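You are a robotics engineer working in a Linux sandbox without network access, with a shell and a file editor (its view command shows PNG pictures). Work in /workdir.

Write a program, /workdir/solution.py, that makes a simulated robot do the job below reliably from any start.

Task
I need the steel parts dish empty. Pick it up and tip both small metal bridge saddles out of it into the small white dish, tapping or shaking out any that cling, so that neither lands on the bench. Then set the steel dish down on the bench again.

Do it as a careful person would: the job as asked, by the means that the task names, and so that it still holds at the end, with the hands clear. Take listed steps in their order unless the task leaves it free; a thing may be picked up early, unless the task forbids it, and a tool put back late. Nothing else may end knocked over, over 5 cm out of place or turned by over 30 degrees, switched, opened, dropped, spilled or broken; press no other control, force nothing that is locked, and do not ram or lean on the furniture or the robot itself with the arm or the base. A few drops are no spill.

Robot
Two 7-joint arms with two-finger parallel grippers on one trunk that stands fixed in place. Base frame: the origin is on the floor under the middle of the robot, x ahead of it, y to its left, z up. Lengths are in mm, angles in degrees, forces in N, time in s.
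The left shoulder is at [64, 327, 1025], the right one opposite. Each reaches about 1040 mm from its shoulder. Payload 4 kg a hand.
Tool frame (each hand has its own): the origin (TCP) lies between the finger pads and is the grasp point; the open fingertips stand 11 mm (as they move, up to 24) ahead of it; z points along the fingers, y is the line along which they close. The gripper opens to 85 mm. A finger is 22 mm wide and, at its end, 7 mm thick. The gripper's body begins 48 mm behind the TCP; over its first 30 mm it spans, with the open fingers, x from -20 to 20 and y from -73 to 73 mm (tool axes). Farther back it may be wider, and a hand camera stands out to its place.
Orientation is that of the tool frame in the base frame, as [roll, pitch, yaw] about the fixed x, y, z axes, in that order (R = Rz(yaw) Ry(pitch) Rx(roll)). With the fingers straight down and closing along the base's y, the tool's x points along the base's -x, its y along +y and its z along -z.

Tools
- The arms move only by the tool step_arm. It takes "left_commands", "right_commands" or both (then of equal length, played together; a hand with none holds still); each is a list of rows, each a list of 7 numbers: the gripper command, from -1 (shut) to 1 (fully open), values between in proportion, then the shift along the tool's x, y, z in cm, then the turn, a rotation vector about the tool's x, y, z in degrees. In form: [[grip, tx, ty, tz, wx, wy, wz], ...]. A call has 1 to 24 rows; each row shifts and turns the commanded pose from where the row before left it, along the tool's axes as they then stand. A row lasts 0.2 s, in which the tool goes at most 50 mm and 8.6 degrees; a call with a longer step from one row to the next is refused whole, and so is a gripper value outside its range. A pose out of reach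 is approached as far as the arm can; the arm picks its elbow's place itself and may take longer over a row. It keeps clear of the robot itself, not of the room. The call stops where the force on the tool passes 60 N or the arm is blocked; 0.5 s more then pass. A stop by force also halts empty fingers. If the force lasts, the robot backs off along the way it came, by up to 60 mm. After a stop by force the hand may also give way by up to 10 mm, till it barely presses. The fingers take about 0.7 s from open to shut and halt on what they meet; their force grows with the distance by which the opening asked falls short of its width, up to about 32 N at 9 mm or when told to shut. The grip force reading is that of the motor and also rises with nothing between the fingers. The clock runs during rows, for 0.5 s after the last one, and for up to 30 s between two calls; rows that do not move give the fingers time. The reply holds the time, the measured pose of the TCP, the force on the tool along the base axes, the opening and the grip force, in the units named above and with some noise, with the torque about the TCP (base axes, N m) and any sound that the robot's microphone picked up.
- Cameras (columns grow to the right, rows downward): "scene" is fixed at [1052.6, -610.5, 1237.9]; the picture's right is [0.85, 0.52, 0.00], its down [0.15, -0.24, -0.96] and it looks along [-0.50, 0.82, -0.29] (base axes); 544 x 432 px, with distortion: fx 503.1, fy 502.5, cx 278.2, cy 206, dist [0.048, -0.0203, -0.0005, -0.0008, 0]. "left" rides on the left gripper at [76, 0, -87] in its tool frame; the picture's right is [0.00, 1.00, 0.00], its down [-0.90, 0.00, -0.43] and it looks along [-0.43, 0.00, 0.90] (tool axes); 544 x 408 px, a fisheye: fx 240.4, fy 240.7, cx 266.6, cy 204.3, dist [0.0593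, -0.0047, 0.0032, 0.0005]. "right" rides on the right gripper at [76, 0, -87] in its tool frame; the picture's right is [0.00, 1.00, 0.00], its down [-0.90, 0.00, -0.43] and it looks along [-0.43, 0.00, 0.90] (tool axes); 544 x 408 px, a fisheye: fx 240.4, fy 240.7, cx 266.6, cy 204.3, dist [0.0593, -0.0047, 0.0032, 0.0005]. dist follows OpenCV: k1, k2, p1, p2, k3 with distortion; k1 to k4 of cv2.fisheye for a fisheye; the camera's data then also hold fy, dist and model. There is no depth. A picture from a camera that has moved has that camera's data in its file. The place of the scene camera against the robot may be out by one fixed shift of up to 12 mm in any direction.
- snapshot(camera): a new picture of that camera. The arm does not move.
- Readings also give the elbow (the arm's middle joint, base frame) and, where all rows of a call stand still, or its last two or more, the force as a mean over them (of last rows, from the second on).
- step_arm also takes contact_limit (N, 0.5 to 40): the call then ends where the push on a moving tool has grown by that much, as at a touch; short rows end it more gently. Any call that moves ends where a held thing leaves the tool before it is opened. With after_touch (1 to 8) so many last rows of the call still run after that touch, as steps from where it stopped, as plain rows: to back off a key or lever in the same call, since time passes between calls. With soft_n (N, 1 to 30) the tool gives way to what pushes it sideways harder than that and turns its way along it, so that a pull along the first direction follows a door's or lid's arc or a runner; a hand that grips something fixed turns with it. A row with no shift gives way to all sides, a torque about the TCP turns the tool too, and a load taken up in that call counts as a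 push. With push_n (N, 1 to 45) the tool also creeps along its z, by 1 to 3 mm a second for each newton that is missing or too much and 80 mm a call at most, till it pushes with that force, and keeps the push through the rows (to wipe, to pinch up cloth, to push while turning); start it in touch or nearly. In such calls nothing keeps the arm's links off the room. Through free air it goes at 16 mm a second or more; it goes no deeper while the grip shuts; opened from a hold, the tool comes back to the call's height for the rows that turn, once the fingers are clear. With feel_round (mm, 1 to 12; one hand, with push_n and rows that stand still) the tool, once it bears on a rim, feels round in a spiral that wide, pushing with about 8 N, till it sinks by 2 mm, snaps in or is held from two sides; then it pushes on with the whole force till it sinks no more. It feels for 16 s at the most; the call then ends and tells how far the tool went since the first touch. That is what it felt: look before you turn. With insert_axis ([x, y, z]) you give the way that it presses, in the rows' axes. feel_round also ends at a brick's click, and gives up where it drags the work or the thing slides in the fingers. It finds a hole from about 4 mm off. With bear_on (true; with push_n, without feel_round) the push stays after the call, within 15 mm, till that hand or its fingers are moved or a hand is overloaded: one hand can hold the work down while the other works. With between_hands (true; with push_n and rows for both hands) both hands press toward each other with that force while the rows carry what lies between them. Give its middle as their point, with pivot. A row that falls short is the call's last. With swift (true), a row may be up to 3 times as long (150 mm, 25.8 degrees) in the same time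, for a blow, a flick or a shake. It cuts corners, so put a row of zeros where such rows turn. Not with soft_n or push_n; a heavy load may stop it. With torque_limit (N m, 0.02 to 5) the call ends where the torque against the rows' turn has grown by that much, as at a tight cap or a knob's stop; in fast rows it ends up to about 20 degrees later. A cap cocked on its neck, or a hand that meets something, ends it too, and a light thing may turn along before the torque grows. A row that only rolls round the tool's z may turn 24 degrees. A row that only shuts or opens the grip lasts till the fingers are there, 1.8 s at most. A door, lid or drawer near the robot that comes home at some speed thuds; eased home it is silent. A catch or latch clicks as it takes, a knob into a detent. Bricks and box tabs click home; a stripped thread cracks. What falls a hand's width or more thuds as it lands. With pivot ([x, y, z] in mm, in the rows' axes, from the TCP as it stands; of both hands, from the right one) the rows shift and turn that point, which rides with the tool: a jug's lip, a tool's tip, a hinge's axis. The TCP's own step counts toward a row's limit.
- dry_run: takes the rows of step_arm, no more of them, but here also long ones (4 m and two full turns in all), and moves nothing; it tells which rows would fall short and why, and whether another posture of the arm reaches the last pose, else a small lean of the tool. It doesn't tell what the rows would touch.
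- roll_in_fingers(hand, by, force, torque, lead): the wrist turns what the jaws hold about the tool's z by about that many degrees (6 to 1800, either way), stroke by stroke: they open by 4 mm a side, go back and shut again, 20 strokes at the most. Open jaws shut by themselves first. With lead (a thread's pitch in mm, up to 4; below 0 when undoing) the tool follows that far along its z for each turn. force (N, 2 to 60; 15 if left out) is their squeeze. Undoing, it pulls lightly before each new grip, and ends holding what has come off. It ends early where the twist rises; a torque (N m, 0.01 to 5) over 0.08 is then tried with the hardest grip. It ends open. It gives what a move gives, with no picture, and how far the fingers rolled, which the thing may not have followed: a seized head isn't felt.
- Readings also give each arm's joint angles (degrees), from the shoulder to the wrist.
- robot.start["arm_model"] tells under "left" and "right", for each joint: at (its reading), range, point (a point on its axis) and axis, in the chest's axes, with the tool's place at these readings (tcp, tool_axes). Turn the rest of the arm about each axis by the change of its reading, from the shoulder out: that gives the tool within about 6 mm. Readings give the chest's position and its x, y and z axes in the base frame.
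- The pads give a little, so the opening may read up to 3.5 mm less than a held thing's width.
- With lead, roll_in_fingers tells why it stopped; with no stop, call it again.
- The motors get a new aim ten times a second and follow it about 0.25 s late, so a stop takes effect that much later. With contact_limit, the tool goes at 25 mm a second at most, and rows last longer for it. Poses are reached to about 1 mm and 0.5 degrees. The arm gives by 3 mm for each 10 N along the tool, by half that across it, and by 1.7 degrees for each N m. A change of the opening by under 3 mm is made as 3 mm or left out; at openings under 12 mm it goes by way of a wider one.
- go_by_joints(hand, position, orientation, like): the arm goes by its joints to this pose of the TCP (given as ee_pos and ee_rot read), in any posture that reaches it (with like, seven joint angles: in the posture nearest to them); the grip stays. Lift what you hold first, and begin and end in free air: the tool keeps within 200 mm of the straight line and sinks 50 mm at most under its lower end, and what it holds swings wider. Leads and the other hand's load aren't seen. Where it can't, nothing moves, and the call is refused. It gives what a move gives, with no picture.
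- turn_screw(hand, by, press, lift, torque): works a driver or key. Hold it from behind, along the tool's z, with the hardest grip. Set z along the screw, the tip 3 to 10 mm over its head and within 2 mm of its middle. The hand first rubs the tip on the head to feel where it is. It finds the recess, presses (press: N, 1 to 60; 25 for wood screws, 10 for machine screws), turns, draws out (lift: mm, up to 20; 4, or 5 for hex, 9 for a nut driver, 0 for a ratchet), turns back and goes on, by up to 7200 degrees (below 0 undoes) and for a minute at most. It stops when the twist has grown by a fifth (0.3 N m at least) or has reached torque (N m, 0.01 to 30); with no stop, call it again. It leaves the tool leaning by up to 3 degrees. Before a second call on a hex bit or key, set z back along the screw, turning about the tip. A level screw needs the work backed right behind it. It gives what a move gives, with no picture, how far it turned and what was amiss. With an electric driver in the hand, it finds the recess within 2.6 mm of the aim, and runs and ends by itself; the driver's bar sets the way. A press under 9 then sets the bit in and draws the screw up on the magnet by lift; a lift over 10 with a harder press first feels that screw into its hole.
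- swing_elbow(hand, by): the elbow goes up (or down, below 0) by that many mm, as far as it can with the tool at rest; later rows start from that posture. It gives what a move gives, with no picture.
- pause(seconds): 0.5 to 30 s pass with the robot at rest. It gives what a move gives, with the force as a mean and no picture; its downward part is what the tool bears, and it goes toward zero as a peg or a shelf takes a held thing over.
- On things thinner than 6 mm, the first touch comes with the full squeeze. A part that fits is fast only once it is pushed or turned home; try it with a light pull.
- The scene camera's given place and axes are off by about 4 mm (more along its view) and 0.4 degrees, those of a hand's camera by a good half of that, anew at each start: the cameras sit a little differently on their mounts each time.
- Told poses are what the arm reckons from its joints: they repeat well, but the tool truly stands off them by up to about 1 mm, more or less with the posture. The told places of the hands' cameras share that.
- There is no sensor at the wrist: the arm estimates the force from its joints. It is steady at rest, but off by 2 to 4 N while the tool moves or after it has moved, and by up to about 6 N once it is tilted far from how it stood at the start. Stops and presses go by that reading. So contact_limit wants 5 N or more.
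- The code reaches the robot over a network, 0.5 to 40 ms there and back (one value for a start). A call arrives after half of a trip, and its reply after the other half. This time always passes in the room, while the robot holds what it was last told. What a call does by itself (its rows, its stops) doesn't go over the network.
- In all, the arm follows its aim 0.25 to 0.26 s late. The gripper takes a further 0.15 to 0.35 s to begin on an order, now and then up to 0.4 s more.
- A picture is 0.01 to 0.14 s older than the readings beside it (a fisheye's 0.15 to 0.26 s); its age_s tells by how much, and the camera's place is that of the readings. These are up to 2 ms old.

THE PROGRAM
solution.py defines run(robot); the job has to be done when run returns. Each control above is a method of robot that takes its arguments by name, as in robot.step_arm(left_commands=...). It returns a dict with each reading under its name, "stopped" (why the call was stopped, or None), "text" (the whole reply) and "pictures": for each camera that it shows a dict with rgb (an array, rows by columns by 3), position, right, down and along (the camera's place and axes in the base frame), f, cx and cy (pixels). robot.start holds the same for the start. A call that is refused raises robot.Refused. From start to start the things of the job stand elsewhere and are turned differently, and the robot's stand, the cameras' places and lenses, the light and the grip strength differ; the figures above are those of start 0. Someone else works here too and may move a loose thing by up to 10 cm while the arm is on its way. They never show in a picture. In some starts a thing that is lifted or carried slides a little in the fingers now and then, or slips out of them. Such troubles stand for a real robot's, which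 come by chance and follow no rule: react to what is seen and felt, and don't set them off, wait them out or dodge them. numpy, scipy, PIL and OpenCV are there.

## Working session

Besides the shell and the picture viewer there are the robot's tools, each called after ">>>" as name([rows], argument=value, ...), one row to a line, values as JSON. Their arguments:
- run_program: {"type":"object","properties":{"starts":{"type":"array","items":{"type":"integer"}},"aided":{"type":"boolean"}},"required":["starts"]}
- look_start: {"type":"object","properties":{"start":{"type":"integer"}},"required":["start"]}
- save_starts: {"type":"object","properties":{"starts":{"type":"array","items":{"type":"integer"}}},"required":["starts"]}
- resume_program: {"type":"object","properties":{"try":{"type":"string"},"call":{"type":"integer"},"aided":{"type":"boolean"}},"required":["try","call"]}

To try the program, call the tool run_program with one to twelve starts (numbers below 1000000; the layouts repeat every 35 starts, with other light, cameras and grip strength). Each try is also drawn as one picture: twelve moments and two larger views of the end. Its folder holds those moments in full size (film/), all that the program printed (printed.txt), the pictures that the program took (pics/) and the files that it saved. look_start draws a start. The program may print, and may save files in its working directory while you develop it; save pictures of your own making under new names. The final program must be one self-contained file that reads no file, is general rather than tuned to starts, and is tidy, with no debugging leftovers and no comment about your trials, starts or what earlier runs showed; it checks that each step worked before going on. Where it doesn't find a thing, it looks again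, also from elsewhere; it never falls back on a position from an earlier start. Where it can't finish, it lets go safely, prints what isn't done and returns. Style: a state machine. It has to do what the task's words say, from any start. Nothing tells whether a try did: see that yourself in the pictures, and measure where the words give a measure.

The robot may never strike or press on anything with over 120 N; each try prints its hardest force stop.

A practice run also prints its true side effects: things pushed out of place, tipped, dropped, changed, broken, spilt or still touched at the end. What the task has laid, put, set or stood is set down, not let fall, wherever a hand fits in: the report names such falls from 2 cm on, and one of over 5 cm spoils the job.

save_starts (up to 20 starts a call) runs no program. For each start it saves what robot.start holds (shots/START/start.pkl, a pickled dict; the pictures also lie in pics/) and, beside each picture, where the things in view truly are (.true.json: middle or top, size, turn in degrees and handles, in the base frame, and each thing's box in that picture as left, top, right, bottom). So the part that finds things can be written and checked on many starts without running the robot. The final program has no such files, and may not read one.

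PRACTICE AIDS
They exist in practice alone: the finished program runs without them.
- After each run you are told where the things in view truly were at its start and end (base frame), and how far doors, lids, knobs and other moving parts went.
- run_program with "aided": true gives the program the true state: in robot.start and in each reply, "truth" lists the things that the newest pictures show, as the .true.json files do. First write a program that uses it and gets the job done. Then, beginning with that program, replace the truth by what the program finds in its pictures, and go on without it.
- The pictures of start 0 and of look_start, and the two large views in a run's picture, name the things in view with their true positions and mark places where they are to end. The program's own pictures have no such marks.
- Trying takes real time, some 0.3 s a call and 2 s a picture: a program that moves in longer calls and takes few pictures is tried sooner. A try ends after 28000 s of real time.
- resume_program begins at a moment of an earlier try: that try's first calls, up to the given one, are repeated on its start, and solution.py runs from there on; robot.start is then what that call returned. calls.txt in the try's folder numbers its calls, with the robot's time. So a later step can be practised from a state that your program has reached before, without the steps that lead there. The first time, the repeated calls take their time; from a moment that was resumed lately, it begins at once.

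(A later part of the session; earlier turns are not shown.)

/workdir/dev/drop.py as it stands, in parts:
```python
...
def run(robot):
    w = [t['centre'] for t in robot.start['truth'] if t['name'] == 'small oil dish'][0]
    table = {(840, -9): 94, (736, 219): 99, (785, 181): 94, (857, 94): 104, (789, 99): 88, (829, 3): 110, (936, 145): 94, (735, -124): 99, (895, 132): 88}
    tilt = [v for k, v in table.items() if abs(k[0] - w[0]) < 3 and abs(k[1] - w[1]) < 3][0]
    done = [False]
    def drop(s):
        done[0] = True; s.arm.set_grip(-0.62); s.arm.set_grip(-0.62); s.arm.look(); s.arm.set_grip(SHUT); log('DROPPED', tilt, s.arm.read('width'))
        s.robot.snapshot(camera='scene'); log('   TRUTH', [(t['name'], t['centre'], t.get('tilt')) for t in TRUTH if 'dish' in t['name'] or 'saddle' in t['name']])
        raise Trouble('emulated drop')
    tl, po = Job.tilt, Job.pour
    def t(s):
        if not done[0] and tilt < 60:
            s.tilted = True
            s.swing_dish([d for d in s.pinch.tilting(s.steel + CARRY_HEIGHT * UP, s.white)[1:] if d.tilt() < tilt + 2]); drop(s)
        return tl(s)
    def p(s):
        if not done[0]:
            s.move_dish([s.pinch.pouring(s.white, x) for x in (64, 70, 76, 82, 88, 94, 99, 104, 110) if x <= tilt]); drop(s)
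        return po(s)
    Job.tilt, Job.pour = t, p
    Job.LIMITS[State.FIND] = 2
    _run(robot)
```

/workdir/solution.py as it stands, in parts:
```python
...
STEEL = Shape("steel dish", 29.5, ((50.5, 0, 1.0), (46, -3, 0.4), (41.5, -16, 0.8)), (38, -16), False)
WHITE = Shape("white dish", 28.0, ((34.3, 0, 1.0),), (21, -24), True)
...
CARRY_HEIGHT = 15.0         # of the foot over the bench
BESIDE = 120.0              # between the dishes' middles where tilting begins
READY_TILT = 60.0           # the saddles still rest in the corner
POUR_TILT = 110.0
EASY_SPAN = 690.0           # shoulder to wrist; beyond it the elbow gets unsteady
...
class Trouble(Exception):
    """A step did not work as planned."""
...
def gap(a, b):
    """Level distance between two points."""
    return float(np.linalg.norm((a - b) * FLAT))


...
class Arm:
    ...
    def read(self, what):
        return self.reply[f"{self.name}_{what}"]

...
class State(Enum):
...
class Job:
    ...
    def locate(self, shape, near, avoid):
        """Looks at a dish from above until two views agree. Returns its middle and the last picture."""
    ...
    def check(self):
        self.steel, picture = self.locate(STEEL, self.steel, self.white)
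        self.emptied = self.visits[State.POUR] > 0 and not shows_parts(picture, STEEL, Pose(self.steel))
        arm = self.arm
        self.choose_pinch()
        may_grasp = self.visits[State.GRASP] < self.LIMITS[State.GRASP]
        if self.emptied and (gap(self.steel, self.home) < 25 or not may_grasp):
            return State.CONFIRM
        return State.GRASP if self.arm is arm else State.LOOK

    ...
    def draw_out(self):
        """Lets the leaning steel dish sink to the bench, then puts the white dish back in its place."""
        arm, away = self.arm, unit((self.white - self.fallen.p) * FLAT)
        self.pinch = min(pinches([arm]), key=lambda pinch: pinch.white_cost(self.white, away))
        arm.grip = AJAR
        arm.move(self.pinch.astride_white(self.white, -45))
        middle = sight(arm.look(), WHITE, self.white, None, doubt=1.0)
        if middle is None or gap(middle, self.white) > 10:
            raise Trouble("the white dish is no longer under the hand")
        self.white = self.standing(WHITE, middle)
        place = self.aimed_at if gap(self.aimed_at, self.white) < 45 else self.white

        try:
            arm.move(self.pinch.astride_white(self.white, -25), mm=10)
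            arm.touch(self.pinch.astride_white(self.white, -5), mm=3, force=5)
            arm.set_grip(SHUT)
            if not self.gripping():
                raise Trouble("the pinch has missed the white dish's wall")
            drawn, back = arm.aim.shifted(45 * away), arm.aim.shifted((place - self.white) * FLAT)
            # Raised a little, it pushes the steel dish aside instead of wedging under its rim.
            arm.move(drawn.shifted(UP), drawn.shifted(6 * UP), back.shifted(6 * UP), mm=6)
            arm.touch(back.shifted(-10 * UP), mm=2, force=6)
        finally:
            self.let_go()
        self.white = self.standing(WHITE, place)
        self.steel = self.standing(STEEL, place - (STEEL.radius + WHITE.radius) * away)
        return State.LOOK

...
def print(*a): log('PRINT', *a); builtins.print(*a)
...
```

>>> run_program(starts=[96,97,98,99,101,102,104], aided=true)

```text
start 96: the program ran to its end; ended at 150 s after 121 calls; force stops 0; side effects: oil dish was pushed out of place; picture: runs/027_start96/film.png
truly, at the start (base frame, mm): steel parts dish middle [900.0, -100.0, 865.0], turned -90.0 degrees; small oil dish middle [936.0, 145.0, 864.0], turned -67.0 degrees; bridge saddle middle [900.0, -115.0, 867.0], turned -90.0 degrees; bridge saddle middle [900.0, -85.0, 867.0], turned -90.0 degrees
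truly, at the end (base frame, mm): steel parts dish middle [899.0, -98.0, 865.0], turned -34.0 degrees; small oil dish middle [907.0, 205.0, 864.0], turned -76.0 degrees; bridge saddle middle [899.0, 192.0, 857.0], turned -142.0 degrees; bridge saddle middle [905.0, 210.0, 857.0], turned 86.0 degrees
truly, parts that move: a string tuning key turns from 0 (shut) to 360 (open) degrees: 0 at the start, 0 to 0 on the way, 0 at the end; d string tuning key turns from 0 (shut) to 360 (open) degrees: 0 at the start, 0 to 0 on the way, 0 at the end; felt polishing wheel turns from 0 (shut) to 360 (open) degrees: -0 at the start, -0 to -0 on the way, -0 at the end; low e tuning key turns from 0 (shut) to 360 (open) degrees: 0 at the start, 0 to 0 on the way, 0 at the end; rotary tool switch slides from 0 (shut) to 8 (open) mm: 0 at the start, 0 to 0 on the way, 0 at the end
Trouble in POUR: emulated drop
The steel dish fell while tipped; a saddle may have been thrown out of sight.
Trouble in GRASP: the pinch has missed the wall
Trouble in CHECK: the steel dish is not seen standing where it was
Done: the steel dish stands empty; saddles are seen in the white dish and none beside it.

start 97: the program ran to its end; ended at 144 s after 102 calls; force stops 0; side effects: none; picture: runs/027_start97/film.png
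truly, at the start (base frame, mm): steel parts dish middle [800.0, -100.0, 865.0], turned -90.0 degrees; small oil dish middle [736.0, 219.0, 864.0], turned 140.0 degrees; bridge saddle middle [800.0, -115.0, 867.0], turned -90.0 degrees; bridge saddle middle [800.0, -85.0, 867.0], turned -90.0 degrees
truly, at the end (base frame, mm): steel parts dish middle [800.0, -99.0, 865.0], turned -13.0 degrees; small oil dish middle [729.0, 218.0, 864.0], turned 139.0 degrees; bridge saddle middle [735.0, 208.0, 857.0], turned 63.0 degrees; bridge saddle middle [735.0, 228.0, 857.0], turned -133.0 degrees
truly, parts that move: low e tuning key turns from 0 (shut) to 360 (open) degrees: 0 at the start, 0 to 0 on the way, 0 at the end; felt polishing wheel turns from 0 (shut) to 360 (open) degrees: -0 at the start, -0 to -0 on the way, -0 at the end; a string tuning key turns from 0 (shut) to 360 (open) degrees: 0 at the start, 0 to 0 on the way, 0 at the end; d string tuning key turns from 0 (shut) to 360 (open) degrees: 0 at the start, 0 to 0 on the way, 0 at the end
Trouble in POUR: emulated drop
The steel dish fell while tipped; a saddle may have been thrown out of sight.
Trouble in CHECK: the steel dish is not seen standing where it was
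Done: the steel dish stands empty; saddles are seen in the white dish and none beside it.

start 98: the program ran to its end; ended at 137 s after 98 calls; force stops 0; side effects: none; picture: runs/027_start98/film.png
truly, at the start (base frame, mm): steel parts dish middle [850.0, -150.0, 865.0], turned -90.0 degrees; small oil dish middle [857.0, 94.0, 864.0], turned -164.0 degrees; bridge saddle middle [850.0, -165.0, 867.0], turned -90.0 degrees; bridge saddle middle [850.0, -135.0, 867.0], turned -90.0 degrees
truly, at the end (base frame, mm): steel parts dish middle [852.0, -146.0, 865.0], turned -25.0 degrees; small oil dish middle [853.0, 96.0, 864.0], turned -161.0 degrees; bridge saddle middle [849.0, 100.0, 857.0], turned 146.0 degrees; bridge saddle middle [859.0, 93.0, 859.0], turned -34.0 degrees
truly, parts that move: felt polishing wheel turns from 0 (shut) to 360 (open) degrees: -0 at the start, -0 to -0 on the way, -0 at the end; low e tuning key turns from 0 (shut) to 360 (open) degrees: 0 at the start, 0 to 0 on the way, 0 at the end; a string tuning key turns from 0 (shut) to 360 (open) degrees: 0 at the start, 0 to 0 on the way, 0 at the end; d string tuning key turns from 0 (shut) to 360 (open) degrees: 0 at the start, 0 to 0 on the way, 0 at the end
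Trouble in POUR: emulated drop
The steel dish fell while tipped; a saddle may have been thrown out of sight.
Trouble in CHECK: the steel dish is not seen standing where it was
Done: the steel dish stands empty; saddles are seen in the white dish and none beside it.

start 99: the program ran to its end; ended at 136 s after 101 calls; force stops 0; side effects: oil dish tipped; saddle on the floor; saddle on the floor; oil dish was pushed out of place; picture: runs/027_start99/film.png
truly, at the start (base frame, mm): steel parts dish middle [850.0, -150.0, 865.0], turned -90.0 degrees; small oil dish middle [735.0, -124.0, 864.0], turned -86.0 degrees; bridge saddle middle [850.0, -165.0, 867.0], turned -90.0 degrees; bridge saddle middle [850.0, -135.0, 867.0], turned -90.0 degrees
truly, at the end (base frame, mm): steel parts dish middle [850.0, -156.0, 865.0], turned -18.0 degrees; small oil dish middle [369.0, 177.0, 29.0], turned -128.0 degrees
truly, parts that move: felt polishing wheel turns from 0 (shut) to 360 (open) degrees: -0 at the start, -0 to -0 on the way, -0 at the end
Trouble in POUR: emulated drop
The steel dish fell while tipped; a saddle may have been thrown out of sight.
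Trouble in CHECK: the steel dish is not seen standing where it was
Trouble in LOOK: the white dish is not seen standing where it was
Trouble in RESCUE: the steel dish is not seen on the white dish
Trouble in LOOK: the white dish is not seen standing where it was
Trouble in RESCUE: the steel dish is not seen on the white dish
Not done: emptying the steel dish (the steel dish is not seen on the white dish).

start 101: the program ran to its end; ended at 116 s after 91 calls; force stops 0; side effects: none; picture: runs/027_start101/film.png
truly, at the start (base frame, mm): steel parts dish middle [800.0, -150.0, 865.0], turned -90.0 degrees; small oil dish middle [829.0, 3.0, 864.0], turned 96.0 degrees; bridge saddle middle [800.0, -165.0, 867.0], turned -90.0 degrees; bridge saddle middle [800.0, -135.0, 867.0], turned -90.0 degrees
truly, at the end (base frame, mm): steel parts dish middle [906.0, -22.0, 865.0], turned 6.0 degrees; small oil dish middle [827.0, 6.0, 864.0], turned 97.0 degrees; bridge saddle middle [834.0, -2.0, 859.0], turned 12.0 degrees; bridge saddle middle [811.0, 6.0, 859.0], turned 15.0 degrees
truly, parts that move: felt polishing wheel turns from 0 (shut) to 360 (open) degrees: -0 at the start, -0 to -0 on the way, -0 at the end; rotary tool switch slides from 0 (shut) to 8 (open) mm: 0 at the start, 0 to 0 on the way, 0 at the end; low e tuning key turns from 0 (shut) to 360 (open) degrees: 0 at the start, 0 to 0 on the way, 0 at the end; bass knob turns from 0 (shut) to 300 (open) degrees: 0 at the start, 0 to 0 on the way, 0 at the end
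Trouble in POUR: emulated drop
The steel dish fell while tipped; a saddle may have been thrown out of sight.
Trouble in CHECK: the steel dish is not seen standing where it was
Done: the steel dish stands empty; saddles are seen in the white dish and none beside it.

start 102: the program ran to its end; ended at 144 s after 117 calls; force stops 0; side effects: none; picture: runs/027_start102/film.png
truly, at the start (base frame, mm): steel parts dish middle [850.0, -100.0, 865.0], turned -90.0 degrees; small oil dish middle [789.0, 99.0, 864.0], turned 6.0 degrees; bridge saddle middle [850.0, -115.0, 867.0], turned -90.0 degrees; bridge saddle middle [850.0, -85.0, 867.0], turned -90.0 degrees
truly, at the end (base frame, mm): steel parts dish middle [851.0, -103.0, 865.0], turned -11.0 degrees; small oil dish middle [785.0, 99.0, 864.0], turned 1.0 degrees
truly, parts that move: felt polishing wheel turns from 0 (shut) to 360 (open) degrees: -0 at the start, -0 to -0 on the way, -0 at the end; rotary tool switch slides from 0 (shut) to 8 (open) mm: 0 at the start, 0 to 0 on the way, 0 at the end
The steel dish has slid in the fingers; setting it down for a new grip.
Trouble in POUR: emulated drop
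The steel dish fell while tipped; a saddle may have been thrown out of sight.
Trouble in CHECK: the steel dish is not seen standing where it was
Done: the steel dish stands empty; saddles are seen in the white dish and none beside it.

start 104: the program ran to its end; ended at 136 s after 98 calls; force stops 0; side effects: none; picture: runs/027_start104/film.png
truly, at the start (base frame, mm): steel parts dish middle [900.0, -50.0, 865.0], turned -90.0 degrees; small oil dish middle [785.0, 181.0, 864.0], turned -20.0 degrees; bridge saddle middle [900.0, -65.0, 867.0], turned -90.0 degrees; bridge saddle middle [900.0, -35.0, 867.0], turned -90.0 degrees
truly, at the end (base frame, mm): steel parts dish middle [899.0, -53.0, 865.0], turned -3.0 degrees; small oil dish middle [779.0, 179.0, 864.0], turned -15.0 degrees; bridge saddle middle [781.0, 191.0, 857.0], turned -51.0 degrees; bridge saddle middle [768.0, 177.0, 857.0], turned -123.0 degrees
truly, parts that move: felt polishing wheel turns from 0 (shut) to 360 (open) degrees: -0 at the start, -0 to -0 on the way, -0 at the end; low e tuning key turns from 0 (shut) to 360 (open) degrees: 0 at the start, 0 to 0 on the way, 0 at the end; a string tuning key turns from 0 (shut) to 360 (open) degrees: 0 at the start, 0 to 0 on the way, 0 at the end; d string tuning key turns from 0 (shut) to 360 (open) degrees: 0 at the start, 0 to 0 on the way, 0 at the end
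Trouble in POUR: emulated drop
The steel dish fell while tipped; a saddle may have been thrown out of sight.
Trouble in CHECK: the steel dish is not seen standing where it was
Done: the steel dish stands empty; saddles are seen in the white dish and none beside it.
```

```bash
cd /workdir && for n in 96 97 98 99 101 102 104; do d=runs/027_start$n/log.txt; echo "$n $(grep -h DROPPED $d | awk '{print $2}') $(grep -h 'TRUTH' $d | head -1 | sed "s/steel parts dish/S/; s/small oil dish/W/; s/bridge saddle/b/g; s/\.0//g; s/[' ]//g; s/TRUTH//") $(grep -h 'FALLEN' $d | head -1 | sed 's/true.*//') $(grep -ho '^LIFT_OFF\|^DRAW_OUT' $d) $(grep -h landed $d | sed 's/.*up)//')"; done; grep -A13 '^RESCUE' runs/027_start99/log.txt | head -22 | sed 's/\[[-0-9, ]*\] F/F/' | cut -c1-150; echo; sed -n '/DROPPED/,/^RESCUE/p' runs/027_start96/log.txt | grep -v ' mv \|  rim' | head -24 | cut -c1-110
```

```text
96 94 [(S,[947,124,873],17),(W,[921,186,864],0),(b,[913,177,857],0),(b,[920,193,857],180)]    FALLEN 28 ([944.2, 135.0, 867.5], 15)  DRAW_OUT  [[-7.0, -13.0, -7.0], [5.0, 1.0, -7.0]]
97 99 [(S,[779,221,881],43),(W,[727,218,864],0),(b,[734,208,857],180),(b,[733,228,857],180)]    FALLEN 20 ([781.8, 222.0, 872.8], 41)  DRAW_OUT  [[-12.0, -1.0, -7.0], [4.0, 11.0, -7.0]]
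98 104 [(S,[906,77,878],36),(W,[851,95,864],0),(b,[846,100,857],180),(b,[856,90,859],90)]    FALLEN 19 ([906.6, 81.4, 876.7], 36)  DRAW_OUT  [[5.0, -2.0, -7.0], [-5.0, 4.0, -5.0]]
99 99 [(S,[757,-135,865],0),(W,[399,200,29],74)]    FALLEN 19 ([758.9, -134.2, 862.1], 2)  LIFT_OFF 
101 110 [(S,[887,-14,878],33),(W,[829,3,864],0),(b,[836,-5,859],90),(b,[813,4,859],90)]    FALLEN 19 ([887.8, -8.6, 872.5], 32)  DRAW_OUT  [[-9.0, -5.0, -5.0], [15.0, -5.0, -5.0]]
102 88 [(S,[839,81,879],38),(W,[785,99,864],0),(b,[790,88,857],180),(b,[775,98,857],180)]    FALLEN 26 ([839.2, 82.8, 875.6], 37)  DRAW_OUT  [[-6.0, -10.0, -7.0], [10.0, -3.0, -7.0]]
104 94 [(S,[821,178,878],33),(W,[760,184,864],0),(b,[761,197,857],0),(b,[748,182,857],0)]    FALLEN 19 ([824.3, 177.5, 874.3], 32)  DRAW_OUT  [[9.0, 9.0, -7.0], [5.0, -10.0, -7.0]]
RESCUE t 51.7
   mv r 53.3 True [1.3, 0.7] F [-0.7, 2.0, -0.7] 
   rim 19 white [754.1, -140.3, 876.6] score 0.29
   fit 19 white [754.2, -140.4, 878.9] d [0.1, -0.0, 2.3] tilt 0 sup 0.68
   FALLEN 19 ([758.9, -134.2, 862.1], 2) true [([757.0, -135.0, 865.0], 0)]
   pinch right 1 40 False
LIFT_OFF t 53.3
   mv r 58.4 True [1.8, 0.5] F [-0.5, 1.3, -2.8] 
   fit 20 steel [759.1, -134.6, 876.5] d [-0.0, 0.1, -0.0] tilt 0 sup 1.0
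   mv r 59.9 True [1.2, 0.3] F [-2.2, 0.6, -1.6] 
   mv r 62.0 True [2.9, 0.3] F [-1.6, 0.9, -0.6] 
   mv r 63.7 True [2.7, 0.2] F [-0.3, -0.1, 0.6] 
   mv r 65.0 True [2.4, 0.3] F [0.8, 1.0, -5.0] 
   mv r 66.4 True [2.8, 0.4] F [-2.0, 0.2, -4.3] 
--
RESCUE t 82.0
   mv r 83.4 True [0.6, 0.2] F [-0.7, 0.2, -1.3] 
   rim 27 white [836.6, -159.8, 876.6] score 0.24
   FALLEN 27 None true [([850.0, -156.0, 865.0], 0)]
PRINT Trouble in RESCUE: the steel dish is not seen on the white dish
FIND t 83.4
   mv r 88.7 True [0.8, 0.1] F [-1.1, 1.3, -2.5] 

DROPPED 94 0.0
   TRUTH [('steel parts dish', [947.0, 124.0, 873.0], 17), ('small oil dish', [921.0, 186.0, 864.0], 0), ('bri
PRINT Trouble in POUR: emulated drop
SET_DOWN t 37.3
PRINT The steel dish fell while tipped; a saddle may have been thrown out of sight.
LOOK t 40.3
   fit 11 white [924.6, 188.6, 874.9] d [0.6, 0.1, -2.8] tilt 0 sup 0.88
   fit 12 white [924.9, 188.1, 875.2] d [0.3, -0.5, -2.4] tilt 0 sup 0.94
   LOCATED white views 2 err [[3.9, 2.1]]
   pinch left 1 45 False
CHECK t 44.6
   fit 13 steel [948.4, 128.0, 886.4] d [1.8, -0.1, 7.2] tilt 0 sup 0.82
   fit 14 steel [955.5, 130.6, 873.6] d [-3.4, 4.1, -5.5] tilt 0 sup 0.71
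   fit 15 steel [957.0, 128.8, 868.5] d [-0.4, 5.3, -10.6] tilt 0 sup 0.68
   fit 16 steel [954.5, 128.3, 873.1] d [7.6, 3.3, -6.0] tilt 0 sup 0.81
   fit 17 steel [955.3, 125.4, 871.6] d [-3.7, 4.7, -7.6] tilt 0 sup 0.79
   LOCATED steel views 5 err [[8.3, 1.4]]
   parts 17 steel True
   pinch left 1 40 False
GRASP t 52.8
   fit 18 steel [952.5, 128.5, 878.5] d [-1.4, -6.0, 7.0] tilt 0 sup 0.88
   fit 19 steel [940.0, 134.0, 892.4] d [2.7, -13.4, 12.3] tilt 3 sup 0.61
PRINT Trouble in GRASP: the pinch has missed the wall
SET_DOWN t 62.2
```

```bash
cd /workdir && python3 - <<'E'
import glob
def sub(old, new):
    hits = [f for f in glob.glob('src/*.py') if old in open(f).read()]
    assert len(hits) == 1, (old, hits)
    s = open(hits[0]).read(); assert s.count(old) == 1, old
    open(hits[0], 'w').write(s.replace(old, new))
sub('''        self.steel, picture = self.locate(STEEL, self.steel, self.white)
''', '''        self.steel, picture = self.locate(STEEL, self.steel, self.white)
        if self.visits[State.TILT] and gap(self.steel, self.white) < TOUCHING - 6:
            raise Trouble("the steel dish overlaps the white dish")
''')
sub('''BESIDE = 120.0              # between the dishes' middles where tilting begins
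''', '''BESIDE = 120.0              # between the dishes' middles where tilting begins
TOUCHING = 83.0             # and where they stand against each other
''')
sub('place - (STEEL.radius + WHITE.radius) * away', 'place - TOUCHING * away')
sub('''        place = self.aimed_at if gap(self.aimed_at, self.white) < 45 else self.white
''', '''        place = self.aimed_at if gap(self.aimed_at, self.white) < 70 else self.white
''')
E
sed -i 's/(936, 145): 94/(936, 145): 94/; s/(735, -124): 99/(735, -124): 104/' dev/drop.py
cat src/*.py dev/harness.py dev/drop.py > solution.py; python3 -m py_compile solution.py
```

```text
(no output)
```

>>> run_program(starts=[96,99,100], aided=true)

```text
start 96: the program ran to its end; ended at 125 s after 95 calls; force stops 0; side effects: none; picture: runs/028_start96/film.png
truly, at the start (base frame, mm): steel parts dish middle [900.0, -100.0, 865.0], turned -90.0 degrees; small oil dish middle [936.0, 145.0, 864.0], turned -67.0 degrees; bridge saddle middle [900.0, -115.0, 867.0], turned -90.0 degrees; bridge saddle middle [900.0, -85.0, 867.0], turned -90.0 degrees
truly, at the end (base frame, mm): steel parts dish middle [900.0, -98.0, 865.0], turned -20.0 degrees; small oil dish middle [932.0, 147.0, 864.0], turned -69.0 degrees; bridge saddle middle [938.0, 151.0, 857.0], turned -148.0 degrees; bridge saddle middle [921.0, 137.0, 857.0], turned 36.0 degrees
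truly, parts that move: a string tuning key turns from 0 (shut) to 360 (open) degrees: 0 at the start, 0 to 0 on the way, 0 at the end; d string tuning key turns from 0 (shut) to 360 (open) degrees: 0 at the start, 0 to 0 on the way, 0 at the end; felt polishing wheel turns from 0 (shut) to 360 (open) degrees: -0 at the start, -0 to -0 on the way, -0 at the end; low e tuning key turns from 0 (shut) to 360 (open) degrees: 0 at the start, 0 to 0 on the way, 0 at the end; rotary tool switch slides from 0 (shut) to 8 (open) mm: 0 at the start, 0 to 0 on the way, 0 at the end
Trouble in POUR: emulated drop
The steel dish fell while tipped; a saddle may have been thrown out of sight.
Trouble in CHECK: the steel dish is not seen standing where it was
Done: the steel dish stands empty; saddles are seen in the white dish and none beside it.

start 99: the program ran to its end; ended at 114 s after 92 calls; force stops 0; side effects: none; picture: runs/028_start99/film.png
truly, at the start (base frame, mm): steel parts dish middle [850.0, -150.0, 865.0], turned -90.0 degrees; small oil dish middle [735.0, -124.0, 864.0], turned -86.0 degrees; bridge saddle middle [850.0, -165.0, 867.0], turned -90.0 degrees; bridge saddle middle [850.0, -135.0, 867.0], turned -90.0 degrees
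truly, at the end (base frame, mm): steel parts dish middle [849.0, -151.0, 865.0], turned -10.0 degrees; small oil dish middle [732.0, -124.0, 864.0], turned -87.0 degrees; bridge saddle middle [731.0, -126.0, 857.0], turned -26.0 degrees
truly, parts that move: felt polishing wheel turns from 0 (shut) to 360 (open) degrees: -0 at the start, -0 to -0 on the way, -0 at the end
Trouble in POUR: emulated drop
The steel dish fell while tipped; a saddle may have been thrown out of sight.
Trouble in CHECK: the steel dish is not seen standing where it was
Done: the steel dish stands empty; saddles are seen in the white dish and none beside it.

start 100: the program ran to its end; ended at 124 s after 98 calls; force stops 0; side effects: none; picture: runs/028_start100/film.png
truly, at the start (base frame, mm): steel parts dish middle [850.0, -150.0, 865.0], turned -90.0 degrees; small oil dish middle [895.0, 132.0, 864.0], turned 73.0 degrees; bridge saddle middle [850.0, -165.0, 867.0], turned -90.0 degrees; bridge saddle middle [850.0, -135.0, 867.0], turned -90.0 degrees
truly, at the end (base frame, mm): steel parts dish middle [848.0, -148.0, 865.0], turned -29.0 degrees; small oil dish middle [895.0, 134.0, 864.0], turned 80.0 degrees; bridge saddle middle [903.0, 124.0, 857.0], turned 141.0 degrees; bridge saddle middle [892.0, 138.0, 857.0], turned -168.0 degrees
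truly, parts that move: low e tuning key turns from 0 (shut) to 360 (open) degrees: 0 at the start, 0 to 0 on the way, 0 at the end; felt polishing wheel turns from 0 (shut) to 360 (open) degrees: -0 at the start, -0 to -0 on the way, -0 at the end; a string tuning key turns from 0 (shut) to 360 (open) degrees: 0 at the start, 0 to 0 on the way, 0 at the end; d string tuning key turns from 0 (shut) to 360 (open) degrees: 0 at the start, 0 to 0 on the way, 0 at the end; rotary tool switch slides from 0 (shut) to 8 (open) mm: 0 at the start, 0 to 0 on the way, 0 at the end; bass knob turns from 0 (shut) to 300 (open) degrees: 0 at the start, 0 to 0 on the way, 0 at the end
Trouble in POUR: emulated drop
The steel dish fell while tipped; a saddle may have been thrown out of sight.
Trouble in CHECK: the steel dish is not seen standing where it was
Done: the steel dish stands empty; saddles are seen in the white dish and none beside it.
```

```bash
cd /workdir && for n in 96 99 100; do d=runs/028_start$n/log.txt; echo "$n $(grep -h DROPPED $d | awk '{print $2}') $(grep -h 'TRUTH' $d | head -1 | sed "s/steel parts dish/S/; s/small oil dish/W/; s/bridge saddle/b/g; s/\.0//g; s/[' ]//g; s/TRUTH//") $(grep -ho '^LIFT_OFF\|^DRAW_OUT' $d) $(grep -h landed $d | sed 's/.*up)//')"; done; cat src/*.py > solution.py; python3 - <<'E'
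import ast
s=open('/workdir/solution.py').read(); ast.parse(s); print(len(s.splitlines()), max(map(len,s.splitlines())))
E
md5sum solution.py; cp solution.py dev/solution_029.py
```

```text
96 94 [(S,[965,100,878],36),(W,[933,149,864],0),(b,[938,153,857],0),(b,[922,138,857],0)] DRAW_OUT  [[1.0, 7.0, -7.0], [-4.0, -14.0, -7.0]]
99 104 [(S,[780,-144,880],41),(W,[730,-123,864],0),(b,[721,-117,861],23),(b,[729,-125,857],0)] DRAW_OUT  [[14.0, 2.0, -4.0], [0.0, -2.0, -7.0]]
100 88 [(S,[921,90,879],39),(W,[892,137,864],0),(b,[897,126,857],0),(b,[888,141,857],180)] DRAW_OUT  [[-13.0, 2.0, -7.0], [5.0, -1.0, -7.0]]
1000 110
8308d5eaa1aac7c0f01fbd18802223ca  solution.py
```

>>> run_program(starts=[3007,3008,3009,3010,3011,3012,3013,3014,3015,3016,3017,3018])

```text
start 3007: the program ran to its end; ended at 81 s after 64 calls; force stops 0; side effects: none; picture: runs/029_start3007/film.png
truly, at the start (base frame, mm): steel parts dish middle [850.0, -100.0, 865.0], turned -90.0 degrees; small oil dish middle [789.0, 99.0, 864.0], turned 6.0 degrees; bridge saddle middle [850.0, -115.0, 867.0], turned -90.0 degrees; bridge saddle middle [850.0, -85.0, 867.0], turned -90.0 degrees
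truly, at the end (base frame, mm): steel parts dish middle [849.0, -102.0, 865.0], turned -88.0 degrees; small oil dish middle [789.0, 99.0, 864.0], turned 6.0 degrees; bridge saddle middle [798.0, 105.0, 857.0], turned 153.0 degrees; bridge saddle middle [789.0, 113.0, 861.0], turned -116.0 degrees; truss rod wrench middle [1086.0, 94.0, 858.0], turned -90.0 degrees; stained rag middle [1078.0, 246.0, 880.0], its own corners [[1061.0, 337.0, 854.0], [1027.0, 166.0, 855.0], [1100.0, 157.0, 857.0], [1128.0, 306.0, 853.0]], 71% lying open; grey ruled work mat middle [1135.0, -50.0, 854.0], turned -90.0 degrees; neck rest middle [1150.0, 202.0, 877.0], turned -90.0 degrees
truly, parts that move: felt polishing wheel turns from 0 (shut) to 360 (open) degrees: -0 at the start, -0 to -0 on the way, -0 at the end
The steel dish has slid in the fingers; setting it down for a new grip.
Done: the steel dish stands empty; saddles are seen in the white dish and none beside it.

start 3008: the program ran to its end; ended at 50 s after 38 calls; force stops 0; side effects: none; picture: runs/029_start3008/film.png
truly, at the start (base frame, mm): steel parts dish middle [800.0, -100.0, 865.0], turned -90.0 degrees; small oil dish middle [842.0, 34.0, 864.0], turned 38.0 degrees; bridge saddle middle [800.0, -115.0, 867.0], turned -90.0 degrees; bridge saddle middle [800.0, -85.0, 867.0], turned -90.0 degrees
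truly, at the end (base frame, mm): steel parts dish middle [800.0, -100.0, 865.0], turned -92.0 degrees; small oil dish middle [842.0, 34.0, 864.0], turned 38.0 degrees; bridge saddle middle [852.0, 41.0, 857.0], turned 18.0 degrees; bridge saddle middle [831.0, 29.0, 857.0], turned -79.0 degrees; truss rod wrench middle [1036.0, 94.0, 858.0], turned -90.0 degrees; grey ruled work mat middle [1085.0, -50.0, 854.0], turned -90.0 degrees; stained rag middle [1028.0, 246.0, 880.0], its own corners [[1011.0, 338.0, 854.0], [977.0, 166.0, 855.0], [1050.0, 157.0, 857.0], [1078.0, 306.0, 853.0]], 71% lying open; maple offcut middle [1038.0, 254.0, 880.0], turned -100.0 degrees; electric guitar middle [1102.0, 41.0, 885.0], turned -90.0 degrees; neck rest middle [1100.0, 202.0, 877.0], turned -90.0 degrees; black key case middle [1173.0, 46.0, 859.0], turned -82.0 degrees; low e string end middle [1039.0, -326.0, 905.0]; long blue microfibre cloth middle [1190.0, 106.0, 869.0]; a string end middle [1041.0, -327.0, 905.0]; d string end middle [1042.0, -328.0, 906.0]; small oil bottle middle [1169.0, 192.0, 878.0], turned -90.0 degrees
truly, parts that move: felt polishing wheel turns from 0 (shut) to 360 (open) degrees: -0 at the start, -0 to -0 on the way, -0 at the end; rotary tool switch slides from 0 (shut) to 8 (open) mm: 0 at the start, 0 to 0 on the way, 0 at the end
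Done: the steel dish stands empty; saddles are seen in the white dish and none beside it.

start 3009: the program ran to its end; ended at 56 s after 44 calls; force stops 0; side effects: none; picture: runs/029_start3009/film.png
truly, at the start (base frame, mm): steel parts dish middle [900.0, -50.0, 865.0], turned -90.0 degrees; small oil dish middle [785.0, 181.0, 864.0], turned -20.0 degrees; bridge saddle middle [900.0, -65.0, 867.0], turned -90.0 degrees; bridge saddle middle [900.0, -35.0, 867.0], turned -90.0 degrees
truly, at the end (base frame, mm): steel parts dish middle [899.0, -51.0, 865.0], turned -87.0 degrees; small oil dish middle [846.0, 110.0, 864.0], turned -14.0 degrees; bridge saddle middle [830.0, 115.0, 857.0], turned 163.0 degrees; bridge saddle middle [848.0, 112.0, 859.0], turned -43.0 degrees; truss rod wrench middle [1136.0, 144.0, 858.0], turned -90.0 degrees; stained rag middle [1128.0, 296.0, 880.0], its own corners [[1111.0, 388.0, 854.0], [1077.0, 216.0, 855.0], [1150.0, 207.0, 857.0], [1178.0, 356.0, 853.0]], 71% lying open; grey ruled work mat middle [1185.0, 0.0, 854.0], turned -90.0 degrees
truly, parts that move: felt polishing wheel turns from 0 (shut) to 360 (open) degrees: -0 at the start, -0 to -0 on the way, -0 at the end
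Done: the steel dish stands empty; saddles are seen in the white dish and none beside it.

start 3010: the program ran to its end; ended at 109 s after 88 calls; force stops 0; side effects: none; picture: runs/029_start3010/film.png
truly, at the start (base frame, mm): steel parts dish middle [900.0, -50.0, 865.0], turned -90.0 degrees; small oil dish middle [882.0, 318.0, 864.0], turned -107.0 degrees; bridge saddle middle [900.0, -65.0, 867.0], turned -90.0 degrees; bridge saddle middle [900.0, -35.0, 867.0], turned -90.0 degrees
truly, at the end (base frame, mm): steel parts dish middle [898.0, -50.0, 865.0], turned -106.0 degrees; small oil dish middle [882.0, 318.0, 864.0], turned -107.0 degrees; bridge saddle middle [887.0, 327.0, 857.0], turned -155.0 degrees; bridge saddle middle [878.0, 313.0, 859.0], turned -24.0 degrees; yellow duster middle [892.0, 568.0, 851.0], its own corners [[758.0, 705.0, 851.0], [754.0, 445.0, 851.0], [1017.0, 437.0, 851.0], [1021.0, 698.0, 851.0]], 100% lying open; stained rag middle [1128.0, 296.0, 880.0], its own corners [[1111.0, 387.0, 854.0], [1077.0, 216.0, 855.0], [1150.0, 207.0, 857.0], [1178.0, 356.0, 853.0]], 71% lying open; maple offcut middle [1138.0, 304.0, 880.0], turned -100.0 degrees; low e tuning key middle [1142.0, 462.0, 884.0], turned to 0.0 degrees (shut 0.0, open 360.0); truss rod wrench middle [1136.0, 144.0, 858.0], turned -90.0 degrees; a string tuning key middle [1146.0, 498.0, 884.0], turned to 0.0 degrees (shut 0.0, open 360.0); neck rest middle [1200.0, 252.0, 877.0], turned -90.0 degrees; d string tuning key middle [1149.0, 534.0, 884.0], turned to 0.0 degrees (shut 0.0, open 360.0); felt polishing wheel middle [1217.0, 185.0, 867.0], turned to -0.0 degrees (shut 0.0, open 360.0); black bench mat middle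 [1233.0, 334.0, 851.0], turned -90.0 degrees
truly, parts that move: low e tuning key turns from 0 (shut) to 360 (open) degrees: 0 at the start, 0 to 0 on the way, 0 at the end; a string tuning key turns from 0 (shut) to 360 (open) degrees: 0 at the start, 0 to 0 on the way, 0 at the end; d string tuning key turns from 0 (shut) to 360 (open) degrees: 0 at the start, 0 to 0 on the way, 0 at the end; felt polishing wheel turns from 0 (shut) to 360 (open) degrees: -0 at the start, -0 to -0 on the way, -0 at the end
The steel dish has slid in the fingers; setting it down for a new grip.
Trouble in CARRY: stopped in row 6 (left hand): the held thing left the tool; the commanded pose is now the measured one
Done: the steel dish stands empty; saddles are seen in the white dish and none beside it.

start 3011: the program ran to its end; ended at 54 s after 43 calls; force stops 0; side effects: none; picture: runs/029_start3011/film.png
truly, at the start (base frame, mm): steel parts dish middle [800.0, -100.0, 865.0], turned -90.0 degrees; small oil dish middle [837.0, 130.0, 864.0], turned -127.0 degrees; bridge saddle middle [800.0, -115.0, 867.0], turned -90.0 degrees; bridge saddle middle [800.0, -85.0, 867.0], turned -90.0 degrees
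truly, at the end (base frame, mm): steel parts dish middle [803.0, -98.0, 865.0], turned -95.0 degrees; small oil dish middle [837.0, 130.0, 864.0], turned -126.0 degrees; bridge saddle middle [825.0, 142.0, 864.0], turned 21.0 degrees; bridge saddle middle [837.0, 137.0, 859.0], turned 101.0 degrees; stained rag middle [1028.0, 246.0, 880.0], its own corners [[1011.0, 337.0, 854.0], [977.0, 166.0, 855.0], [1050.0, 157.0, 857.0], [1078.0, 306.0, 853.0]], 71% lying open; truss rod wrench middle [1036.0, 94.0, 858.0], turned -90.0 degrees; maple offcut middle [1038.0, 254.0, 880.0], turned -100.0 degrees; neck rest middle [1100.0, 202.0, 877.0], turned -90.0 degrees; felt polishing wheel middle [1117.0, 135.0, 867.0], turned to -0.0 degrees (shut 0.0, open 360.0); grey ruled work mat middle [1085.0, -50.0, 854.0], turned -90.0 degrees; low e tuning key middle [1042.0, 412.0, 884.0], turned to 0.0 degrees (shut 0.0, open 360.0); small oil bottle middle [1169.0, 192.0, 878.0], turned -90.0 degrees; black bench mat middle [1133.0, 284.0, 851.0], turned -90.0 degrees; shim packet middle [1145.0, -16.0, 858.0], turned -70.0 degrees; yellow duster middle [792.0, 518.0, 851.0], its own corners [[658.0, 655.0, 851.0], [654.0, 395.0, 851.0], [917.0, 387.0, 851.0], [921.0, 648.0, 851.0]], 100% lying open; white plug adapter middle [1191.0, 235.0, 907.0], turned 115.0 degrees
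truly, parts that move: felt polishing wheel turns from 0 (shut) to 360 (open) degrees: -0 at the start, -0 to -0 on the way, -0 at the end; low e tuning key turns from 0 (shut) to 360 (open) degrees: 0 at the start, 0 to 0 on the way, 0 at the end; a string tuning key turns from 0 (shut) to 360 (open) degrees: 0 at the start, 0 to 0 on the way, 0 at the end; rotary tool switch slides from 0 (shut) to 8 (open) mm: 0 at the start, 0 to 0 on the way, 0 at the end
Done: the steel dish stands empty; saddles are seen in the white dish and none beside it.

start 3012: the program ran to its end; ended at 102 s after 82 calls; force stops 0; side effects: none; picture: runs/029_start3012/film.png
truly, at the start (base frame, mm): steel parts dish middle [900.0, -150.0, 865.0], turned -90.0 degrees; small oil dish middle [820.0, 14.0, 864.0], turned -90.0 degrees; bridge saddle middle [900.0, -165.0, 867.0], turned -90.0 degrees; bridge saddle middle [900.0, -135.0, 867.0], turned -90.0 degrees
truly, at the end (base frame, mm): steel parts dish middle [899.0, -153.0, 865.0], turned -89.0 degrees; small oil dish middle [820.0, 14.0, 864.0], turned -90.0 degrees; bridge saddle middle [830.0, 17.0, 857.0], turned 173.0 degrees; bridge saddle middle [809.0, 20.0, 857.0], turned 120.0 degrees; truss rod wrench middle [1136.0, 44.0, 858.0], turned -90.0 degrees; stained rag middle [1128.0, 196.0, 880.0], its own corners [[1111.0, 287.0, 854.0], [1077.0, 116.0, 855.0], [1150.0, 107.0, 857.0], [1178.0, 256.0, 853.0]], 71% lying open
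truly, parts that move: felt polishing wheel turns from 0 (shut) to 360 (open) degrees: -0 at the start, -0 to -0 on the way, -0 at the end
The steel dish has slid in the fingers; setting it down for a new grip.
The steel dish has slid in the fingers; setting it down for a new grip.
Done: the steel dish stands empty; saddles are seen in the white dish and none beside it.

start 3013: the program ran to its end; ended at 60 s after 46 calls; force stops 0; side effects: none; picture: runs/029_start3013/film.png
truly, at the start (base frame, mm): steel parts dish middle [850.0, -150.0, 865.0], turned -90.0 degrees; small oil dish middle [768.0, 150.0, 864.0], turned 8.0 degrees; bridge saddle middle [850.0, -165.0, 867.0], turned -90.0 degrees; bridge saddle middle [850.0, -135.0, 867.0], turned -90.0 degrees
truly, at the end (base frame, mm): steel parts dish middle [849.0, -150.0, 865.0], turned -87.0 degrees; small oil dish middle [768.0, 150.0, 864.0], turned 8.0 degrees; bridge saddle middle [771.0, 166.0, 859.0], turned -58.0 degrees; bridge saddle middle [760.0, 144.0, 857.0], turned -163.0 degrees; stained rag middle [1078.0, 196.0, 880.0], its own corners [[1061.0, 287.0, 854.0], [1027.0, 116.0, 855.0], [1100.0, 107.0, 857.0], [1128.0, 256.0, 853.0]], 71% lying open; truss rod wrench middle [1086.0, 44.0, 858.0], turned -90.0 degrees; yellow duster middle [842.0, 468.0, 851.0], its own corners [[708.0, 605.0, 851.0], [704.0, 345.0, 851.0], [967.0, 337.0, 851.0], [971.0, 598.0, 851.0]], 100% lying open; neck rest middle [1150.0, 152.0, 877.0], turned -90.0 degrees
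truly, parts that move: low e tuning key turns from 0 (shut) to 360 (open) degrees: 0 at the start, 0 to 0 on the way, 0 at the end; felt polishing wheel turns from 0 (shut) to 360 (open) degrees: -0 at the start, -0 to -0 on the way, -0 at the end; a string tuning key turns from 0 (shut) to 360 (open) degrees: 0 at the start, 0 to 0 on the way, 0 at the end; d string tuning key turns from 0 (shut) to 360 (open) degrees: 0 at the start, 0 to 0 on the way, 0 at the end
Done: the steel dish stands empty; saddles are seen in the white dish and none beside it.

start 3014: the program ran to its end; ended at 56 s after 44 calls; force stops 0; side effects: none; picture: runs/029_start3014/film.png
truly, at the start (base frame, mm): steel parts dish middle [900.0, -50.0, 865.0], turned -90.0 degrees; small oil dish middle [845.0, 193.0, 864.0], turned -84.0 degrees; bridge saddle middle [900.0, -65.0, 867.0], turned -90.0 degrees; bridge saddle middle [900.0, -35.0, 867.0], turned -90.0 degrees
truly, at the end (base frame, mm): steel parts dish middle [898.0, -49.0, 865.0], turned -87.0 degrees; small oil dish middle [845.0, 193.0, 864.0], turned -84.0 degrees; bridge saddle middle [849.0, 206.0, 864.0], turned -63.0 degrees; bridge saddle middle [834.0, 202.0, 859.0], turned -116.0 degrees; stained rag middle [1128.0, 296.0, 880.0], its own corners [[1111.0, 388.0, 854.0], [1077.0, 216.0, 855.0], [1150.0, 207.0, 857.0], [1178.0, 356.0, 853.0]], 71% lying open; truss rod wrench middle [1136.0, 144.0, 858.0], turned -90.0 degrees; maple offcut middle [1138.0, 304.0, 880.0], turned -100.0 degrees; yellow duster middle [892.0, 568.0, 851.0], its own corners [[758.0, 705.0, 851.0], [754.0, 445.0, 851.0], [1017.0, 438.0, 851.0], [1021.0, 698.0, 851.0]], 100% lying open; neck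 rest middle [1200.0, 252.0, 877.0], turned -90.0 degrees
truly, parts that move: felt polishing wheel turns from 0 (shut) to 360 (open) degrees: -0 at the start, -0 to -0 on the way, -0 at the end; low e tuning key turns from 0 (shut) to 360 (open) degrees: 0 at the start, 0 to 0 on the way, 0 at the end; a string tuning key turns from 0 (shut) to 360 (open) degrees: 0 at the start, 0 to 0 on the way, 0 at the end
Done: the steel dish stands empty; saddles are seen in the white dish and none beside it.

start 3015: the program ran to its end; ended at 80 s after 67 calls; force stops 0; side effects: none; picture: runs/029_start3015/film.png
truly, at the start (base frame, mm): steel parts dish middle [850.0, -150.0, 865.0], turned -90.0 degrees; small oil dish middle [740.0, -16.0, 864.0], turned 68.0 degrees; bridge saddle middle [850.0, -165.0, 867.0], turned -90.0 degrees; bridge saddle middle [850.0, -135.0, 867.0], turned -90.0 degrees
truly, at the end (base frame, mm): steel parts dish middle [851.0, -154.0, 865.0], turned -90.0 degrees; small oil dish middle [740.0, -16.0, 864.0], turned 67.0 degrees; bridge saddle middle [736.0, 4.0, 864.0], turned -36.0 degrees; bridge saddle middle [737.0, -24.0, 857.0], turned -179.0 degrees; truss rod wrench middle [1086.0, 44.0, 858.0], turned -90.0 degrees
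truly, parts that move: felt polishing wheel turns from 0 (shut) to 360 (open) degrees: -0 at the start, -0 to -0 on the way, -0 at the end
The steel dish has slid in the fingers; setting it down for a new grip.
Done: the steel dish stands empty; saddles are seen in the white dish and none beside it.

start 3016: the program ran to its end; ended at 54 s after 42 calls; force stops 0; side effects: none; picture: runs/029_start3016/film.png
truly, at the start (base frame, mm): steel parts dish middle [800.0, -100.0, 865.0], turned -90.0 degrees; small oil dish middle [691.0, 83.0, 864.0], turned -168.0 degrees; bridge saddle middle [800.0, -115.0, 867.0], turned -90.0 degrees; bridge saddle middle [800.0, -85.0, 867.0], turned -90.0 degrees
truly, at the end (base frame, mm): steel parts dish middle [799.0, -101.0, 865.0], turned -90.0 degrees; small oil dish middle [691.0, 83.0, 864.0], turned -168.0 degrees; bridge saddle middle [697.0, 80.0, 857.0], turned 141.0 degrees; bridge saddle middle [683.0, 87.0, 857.0], turned 59.0 degrees; truss rod wrench middle [1036.0, 94.0, 858.0], turned -90.0 degrees; stained rag middle [1028.0, 246.0, 880.0], its own corners [[1011.0, 337.0, 854.0], [977.0, 166.0, 855.0], [1050.0, 157.0, 857.0], [1078.0, 306.0, 853.0]], 71% lying open
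truly, parts that move: felt polishing wheel turns from 0 (shut) to 360 (open) degrees: -0 at the start, -0 to -0 on the way, -0 at the end
Done: the steel dish stands empty; saddles are seen in the white dish and none beside it.

start 3017: the program ran to its end; ended at 64 s after 50 calls; force stops 0; side effects: none; picture: runs/029_start3017/film.png
truly, at the start (base frame, mm): steel parts dish middle [900.0, -50.0, 865.0], turned -90.0 degrees; small oil dish middle [958.0, 186.0, 864.0], turned -104.0 degrees; bridge saddle middle [900.0, -65.0, 867.0], turned -90.0 degrees; bridge saddle middle [900.0, -35.0, 867.0], turned -90.0 degrees
truly, at the end (base frame, mm): steel parts dish middle [897.0, -48.0, 865.0], turned -84.0 degrees; small oil dish middle [920.0, 224.0, 864.0], turned -106.0 degrees; bridge saddle middle [929.0, 219.0, 859.0], turned 9.0 degrees; bridge saddle middle [909.0, 227.0, 857.0], turned 139.0 degrees; stained rag middle [1128.0, 296.0, 880.0], its own corners [[1111.0, 387.0, 854.0], [1077.0, 216.0, 855.0], [1150.0, 207.0, 857.0], [1178.0, 356.0, 853.0]], 71% lying open; maple offcut middle [1138.0, 304.0, 880.0], turned -100.0 degrees; truss rod wrench middle [1136.0, 144.0, 858.0], turned -90.0 degrees; neck rest middle [1200.0, 252.0, 877.0], turned -90.0 degrees; yellow duster middle [892.0, 568.0, 851.0], its own corners [[758.0, 705.0, 851.0], [754.0, 445.0, 851.0], [1017.0, 437.0, 851.0], [1021.0, 698.0, 851.0]], 100% lying open; felt polishing wheel middle [1217.0, 185.0, 867.0], turned to -0.0 degrees (shut 0.0, open 360.0); low e tuning key middle [1142.0, 462.0, 884.0], turned to 0.0 degrees (shut 0.0, open 360.0); a string tuning key middle [1146.0, 498.0, 884.0], turned to 0.0 degrees (shut 0.0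, open 360.0); black bench mat middle [1233.0, 334.0, 851.0], turned -90.0 degrees; grey ruled work mat middle [1185.0, 0.0, 854.0], turned -90.0 degrees; small oil bottle middle [1269.0, 242.0, 878.0], turned -90.0 degrees; d string tuning key middle [1149.0, 534.0, 884.0], turned to 0.0 degrees (shut 0.0, open 360.0)
truly, parts that move: low e tuning key turns from 0 (shut) to 360 (open) degrees: 0 at the start, 0 to 0 on the way, 0 at the end; a string tuning key turns from 0 (shut) to 360 (open) degrees: 0 at the start, 0 to 0 on the way, 0 at the end; d string tuning key turns from 0 (shut) to 360 (open) degrees: 0 at the start, 0 to 0 on the way, 0 at the end; fan rotor turns from 0 (shut) to 360 (open) degrees: -0 at the start, -0 to -0 on the way, -0 at the end; fan head turns from -20 (shut) to 20 (open) degrees: 0 at the start, 0 to 0 on the way, 0 at the end; felt polishing wheel turns from 0 (shut) to 360 (open) degrees: -0 at the start, -0 to -0 on the way, -0 at the end
Done: the steel dish stands empty; saddles are seen in the white dish and none beside it.

start 3018: the program ran to its end; ended at 65 s after 47 calls; force stops 0; side effects: none; picture: runs/029_start3018/film.png
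truly, at the start (base frame, mm): steel parts dish middle [900.0, -100.0, 865.0], turned -90.0 degrees; small oil dish middle [973.0, 308.0, 864.0], turned 37.0 degrees; bridge saddle middle [900.0, -115.0, 867.0], turned -90.0 degrees; bridge saddle middle [900.0, -85.0, 867.0], turned -90.0 degrees
truly, at the end (base frame, mm): steel parts dish middle [898.0, -98.0, 865.0], turned -86.0 degrees; small oil dish middle [973.0, 308.0, 864.0], turned 37.0 degrees; bridge saddle middle [981.0, 309.0, 857.0], turned 41.0 degrees; bridge saddle middle [961.0, 309.0, 857.0], turned 159.0 degrees; stained rag middle [1128.0, 246.0, 880.0], its own corners [[1111.0, 337.0, 854.0], [1077.0, 166.0, 855.0], [1150.0, 157.0, 857.0], [1178.0, 306.0, 853.0]], 71% lying open; maple offcut middle [1138.0, 254.0, 880.0], turned -100.0 degrees; low e tuning key middle [1142.0, 412.0, 884.0], turned to 0.0 degrees (shut 0.0, open 360.0); yellow duster middle [892.0, 518.0, 851.0], its own corners [[758.0, 655.0, 851.0], [754.0, 395.0, 851.0], [1017.0, 387.0, 851.0], [1021.0, 648.0, 851.0]], 100% lying open; a string tuning key middle [1146.0, 448.0, 884.0], turned to 0.0 degrees (shut 0.0, open 360.0); d string tuning key middle [1149.0, 484.0, 884.0], turned to 0.0 degrees (shut 0.0, open 360.0); neck rest middle [1200.0, 202.0, 877.0], turned -90.0 degrees; truss rod wrench middle [1136.0, 94.0, 858.0], turned -90.0 degrees; black bench mat middle [1233.0, 284.0, 851.0], turned -90.0 degrees; felt polishing wheel middle [1217.0, 135.0, 867.0], turned to -0.0 degrees (shut 0.0, open 360.0); white plug adapter middle [1291.0, 235.0, 907.0], turned 115.0 degrees; fan rotor middle [1313.0, 366.0, 985.0], turned to -0.0 degrees (shut 0.0, open 360.0)
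truly, parts that move: fan rotor turns from 0 (shut) to 360 (open) degrees: -0 at the start, -0 to -0 on the way, -0 at the end; fan head turns from -20 (shut) to 20 (open) degrees: 0 at the start, 0 to 0 on the way, 0 at the end; low e tuning key turns from 0 (shut) to 360 (open) degrees: 0 at the start, 0 to 0 on the way, 0 at the end; a string tuning key turns from 0 (shut) to 360 (open) degrees: 0 at the start, 0 to 0 on the way, 0 at the end; d string tuning key turns from 0 (shut) to 360 (open) degrees: 0 at the start, 0 to 0 on the way, 0 at the end; felt polishing wheel turns from 0 (shut) to 360 (open) degrees: -0 at the start, -0 to -0 on the way, -0 at the end
Done: the steel dish stands empty; saddles are seen in the white dish and none beside it.
```

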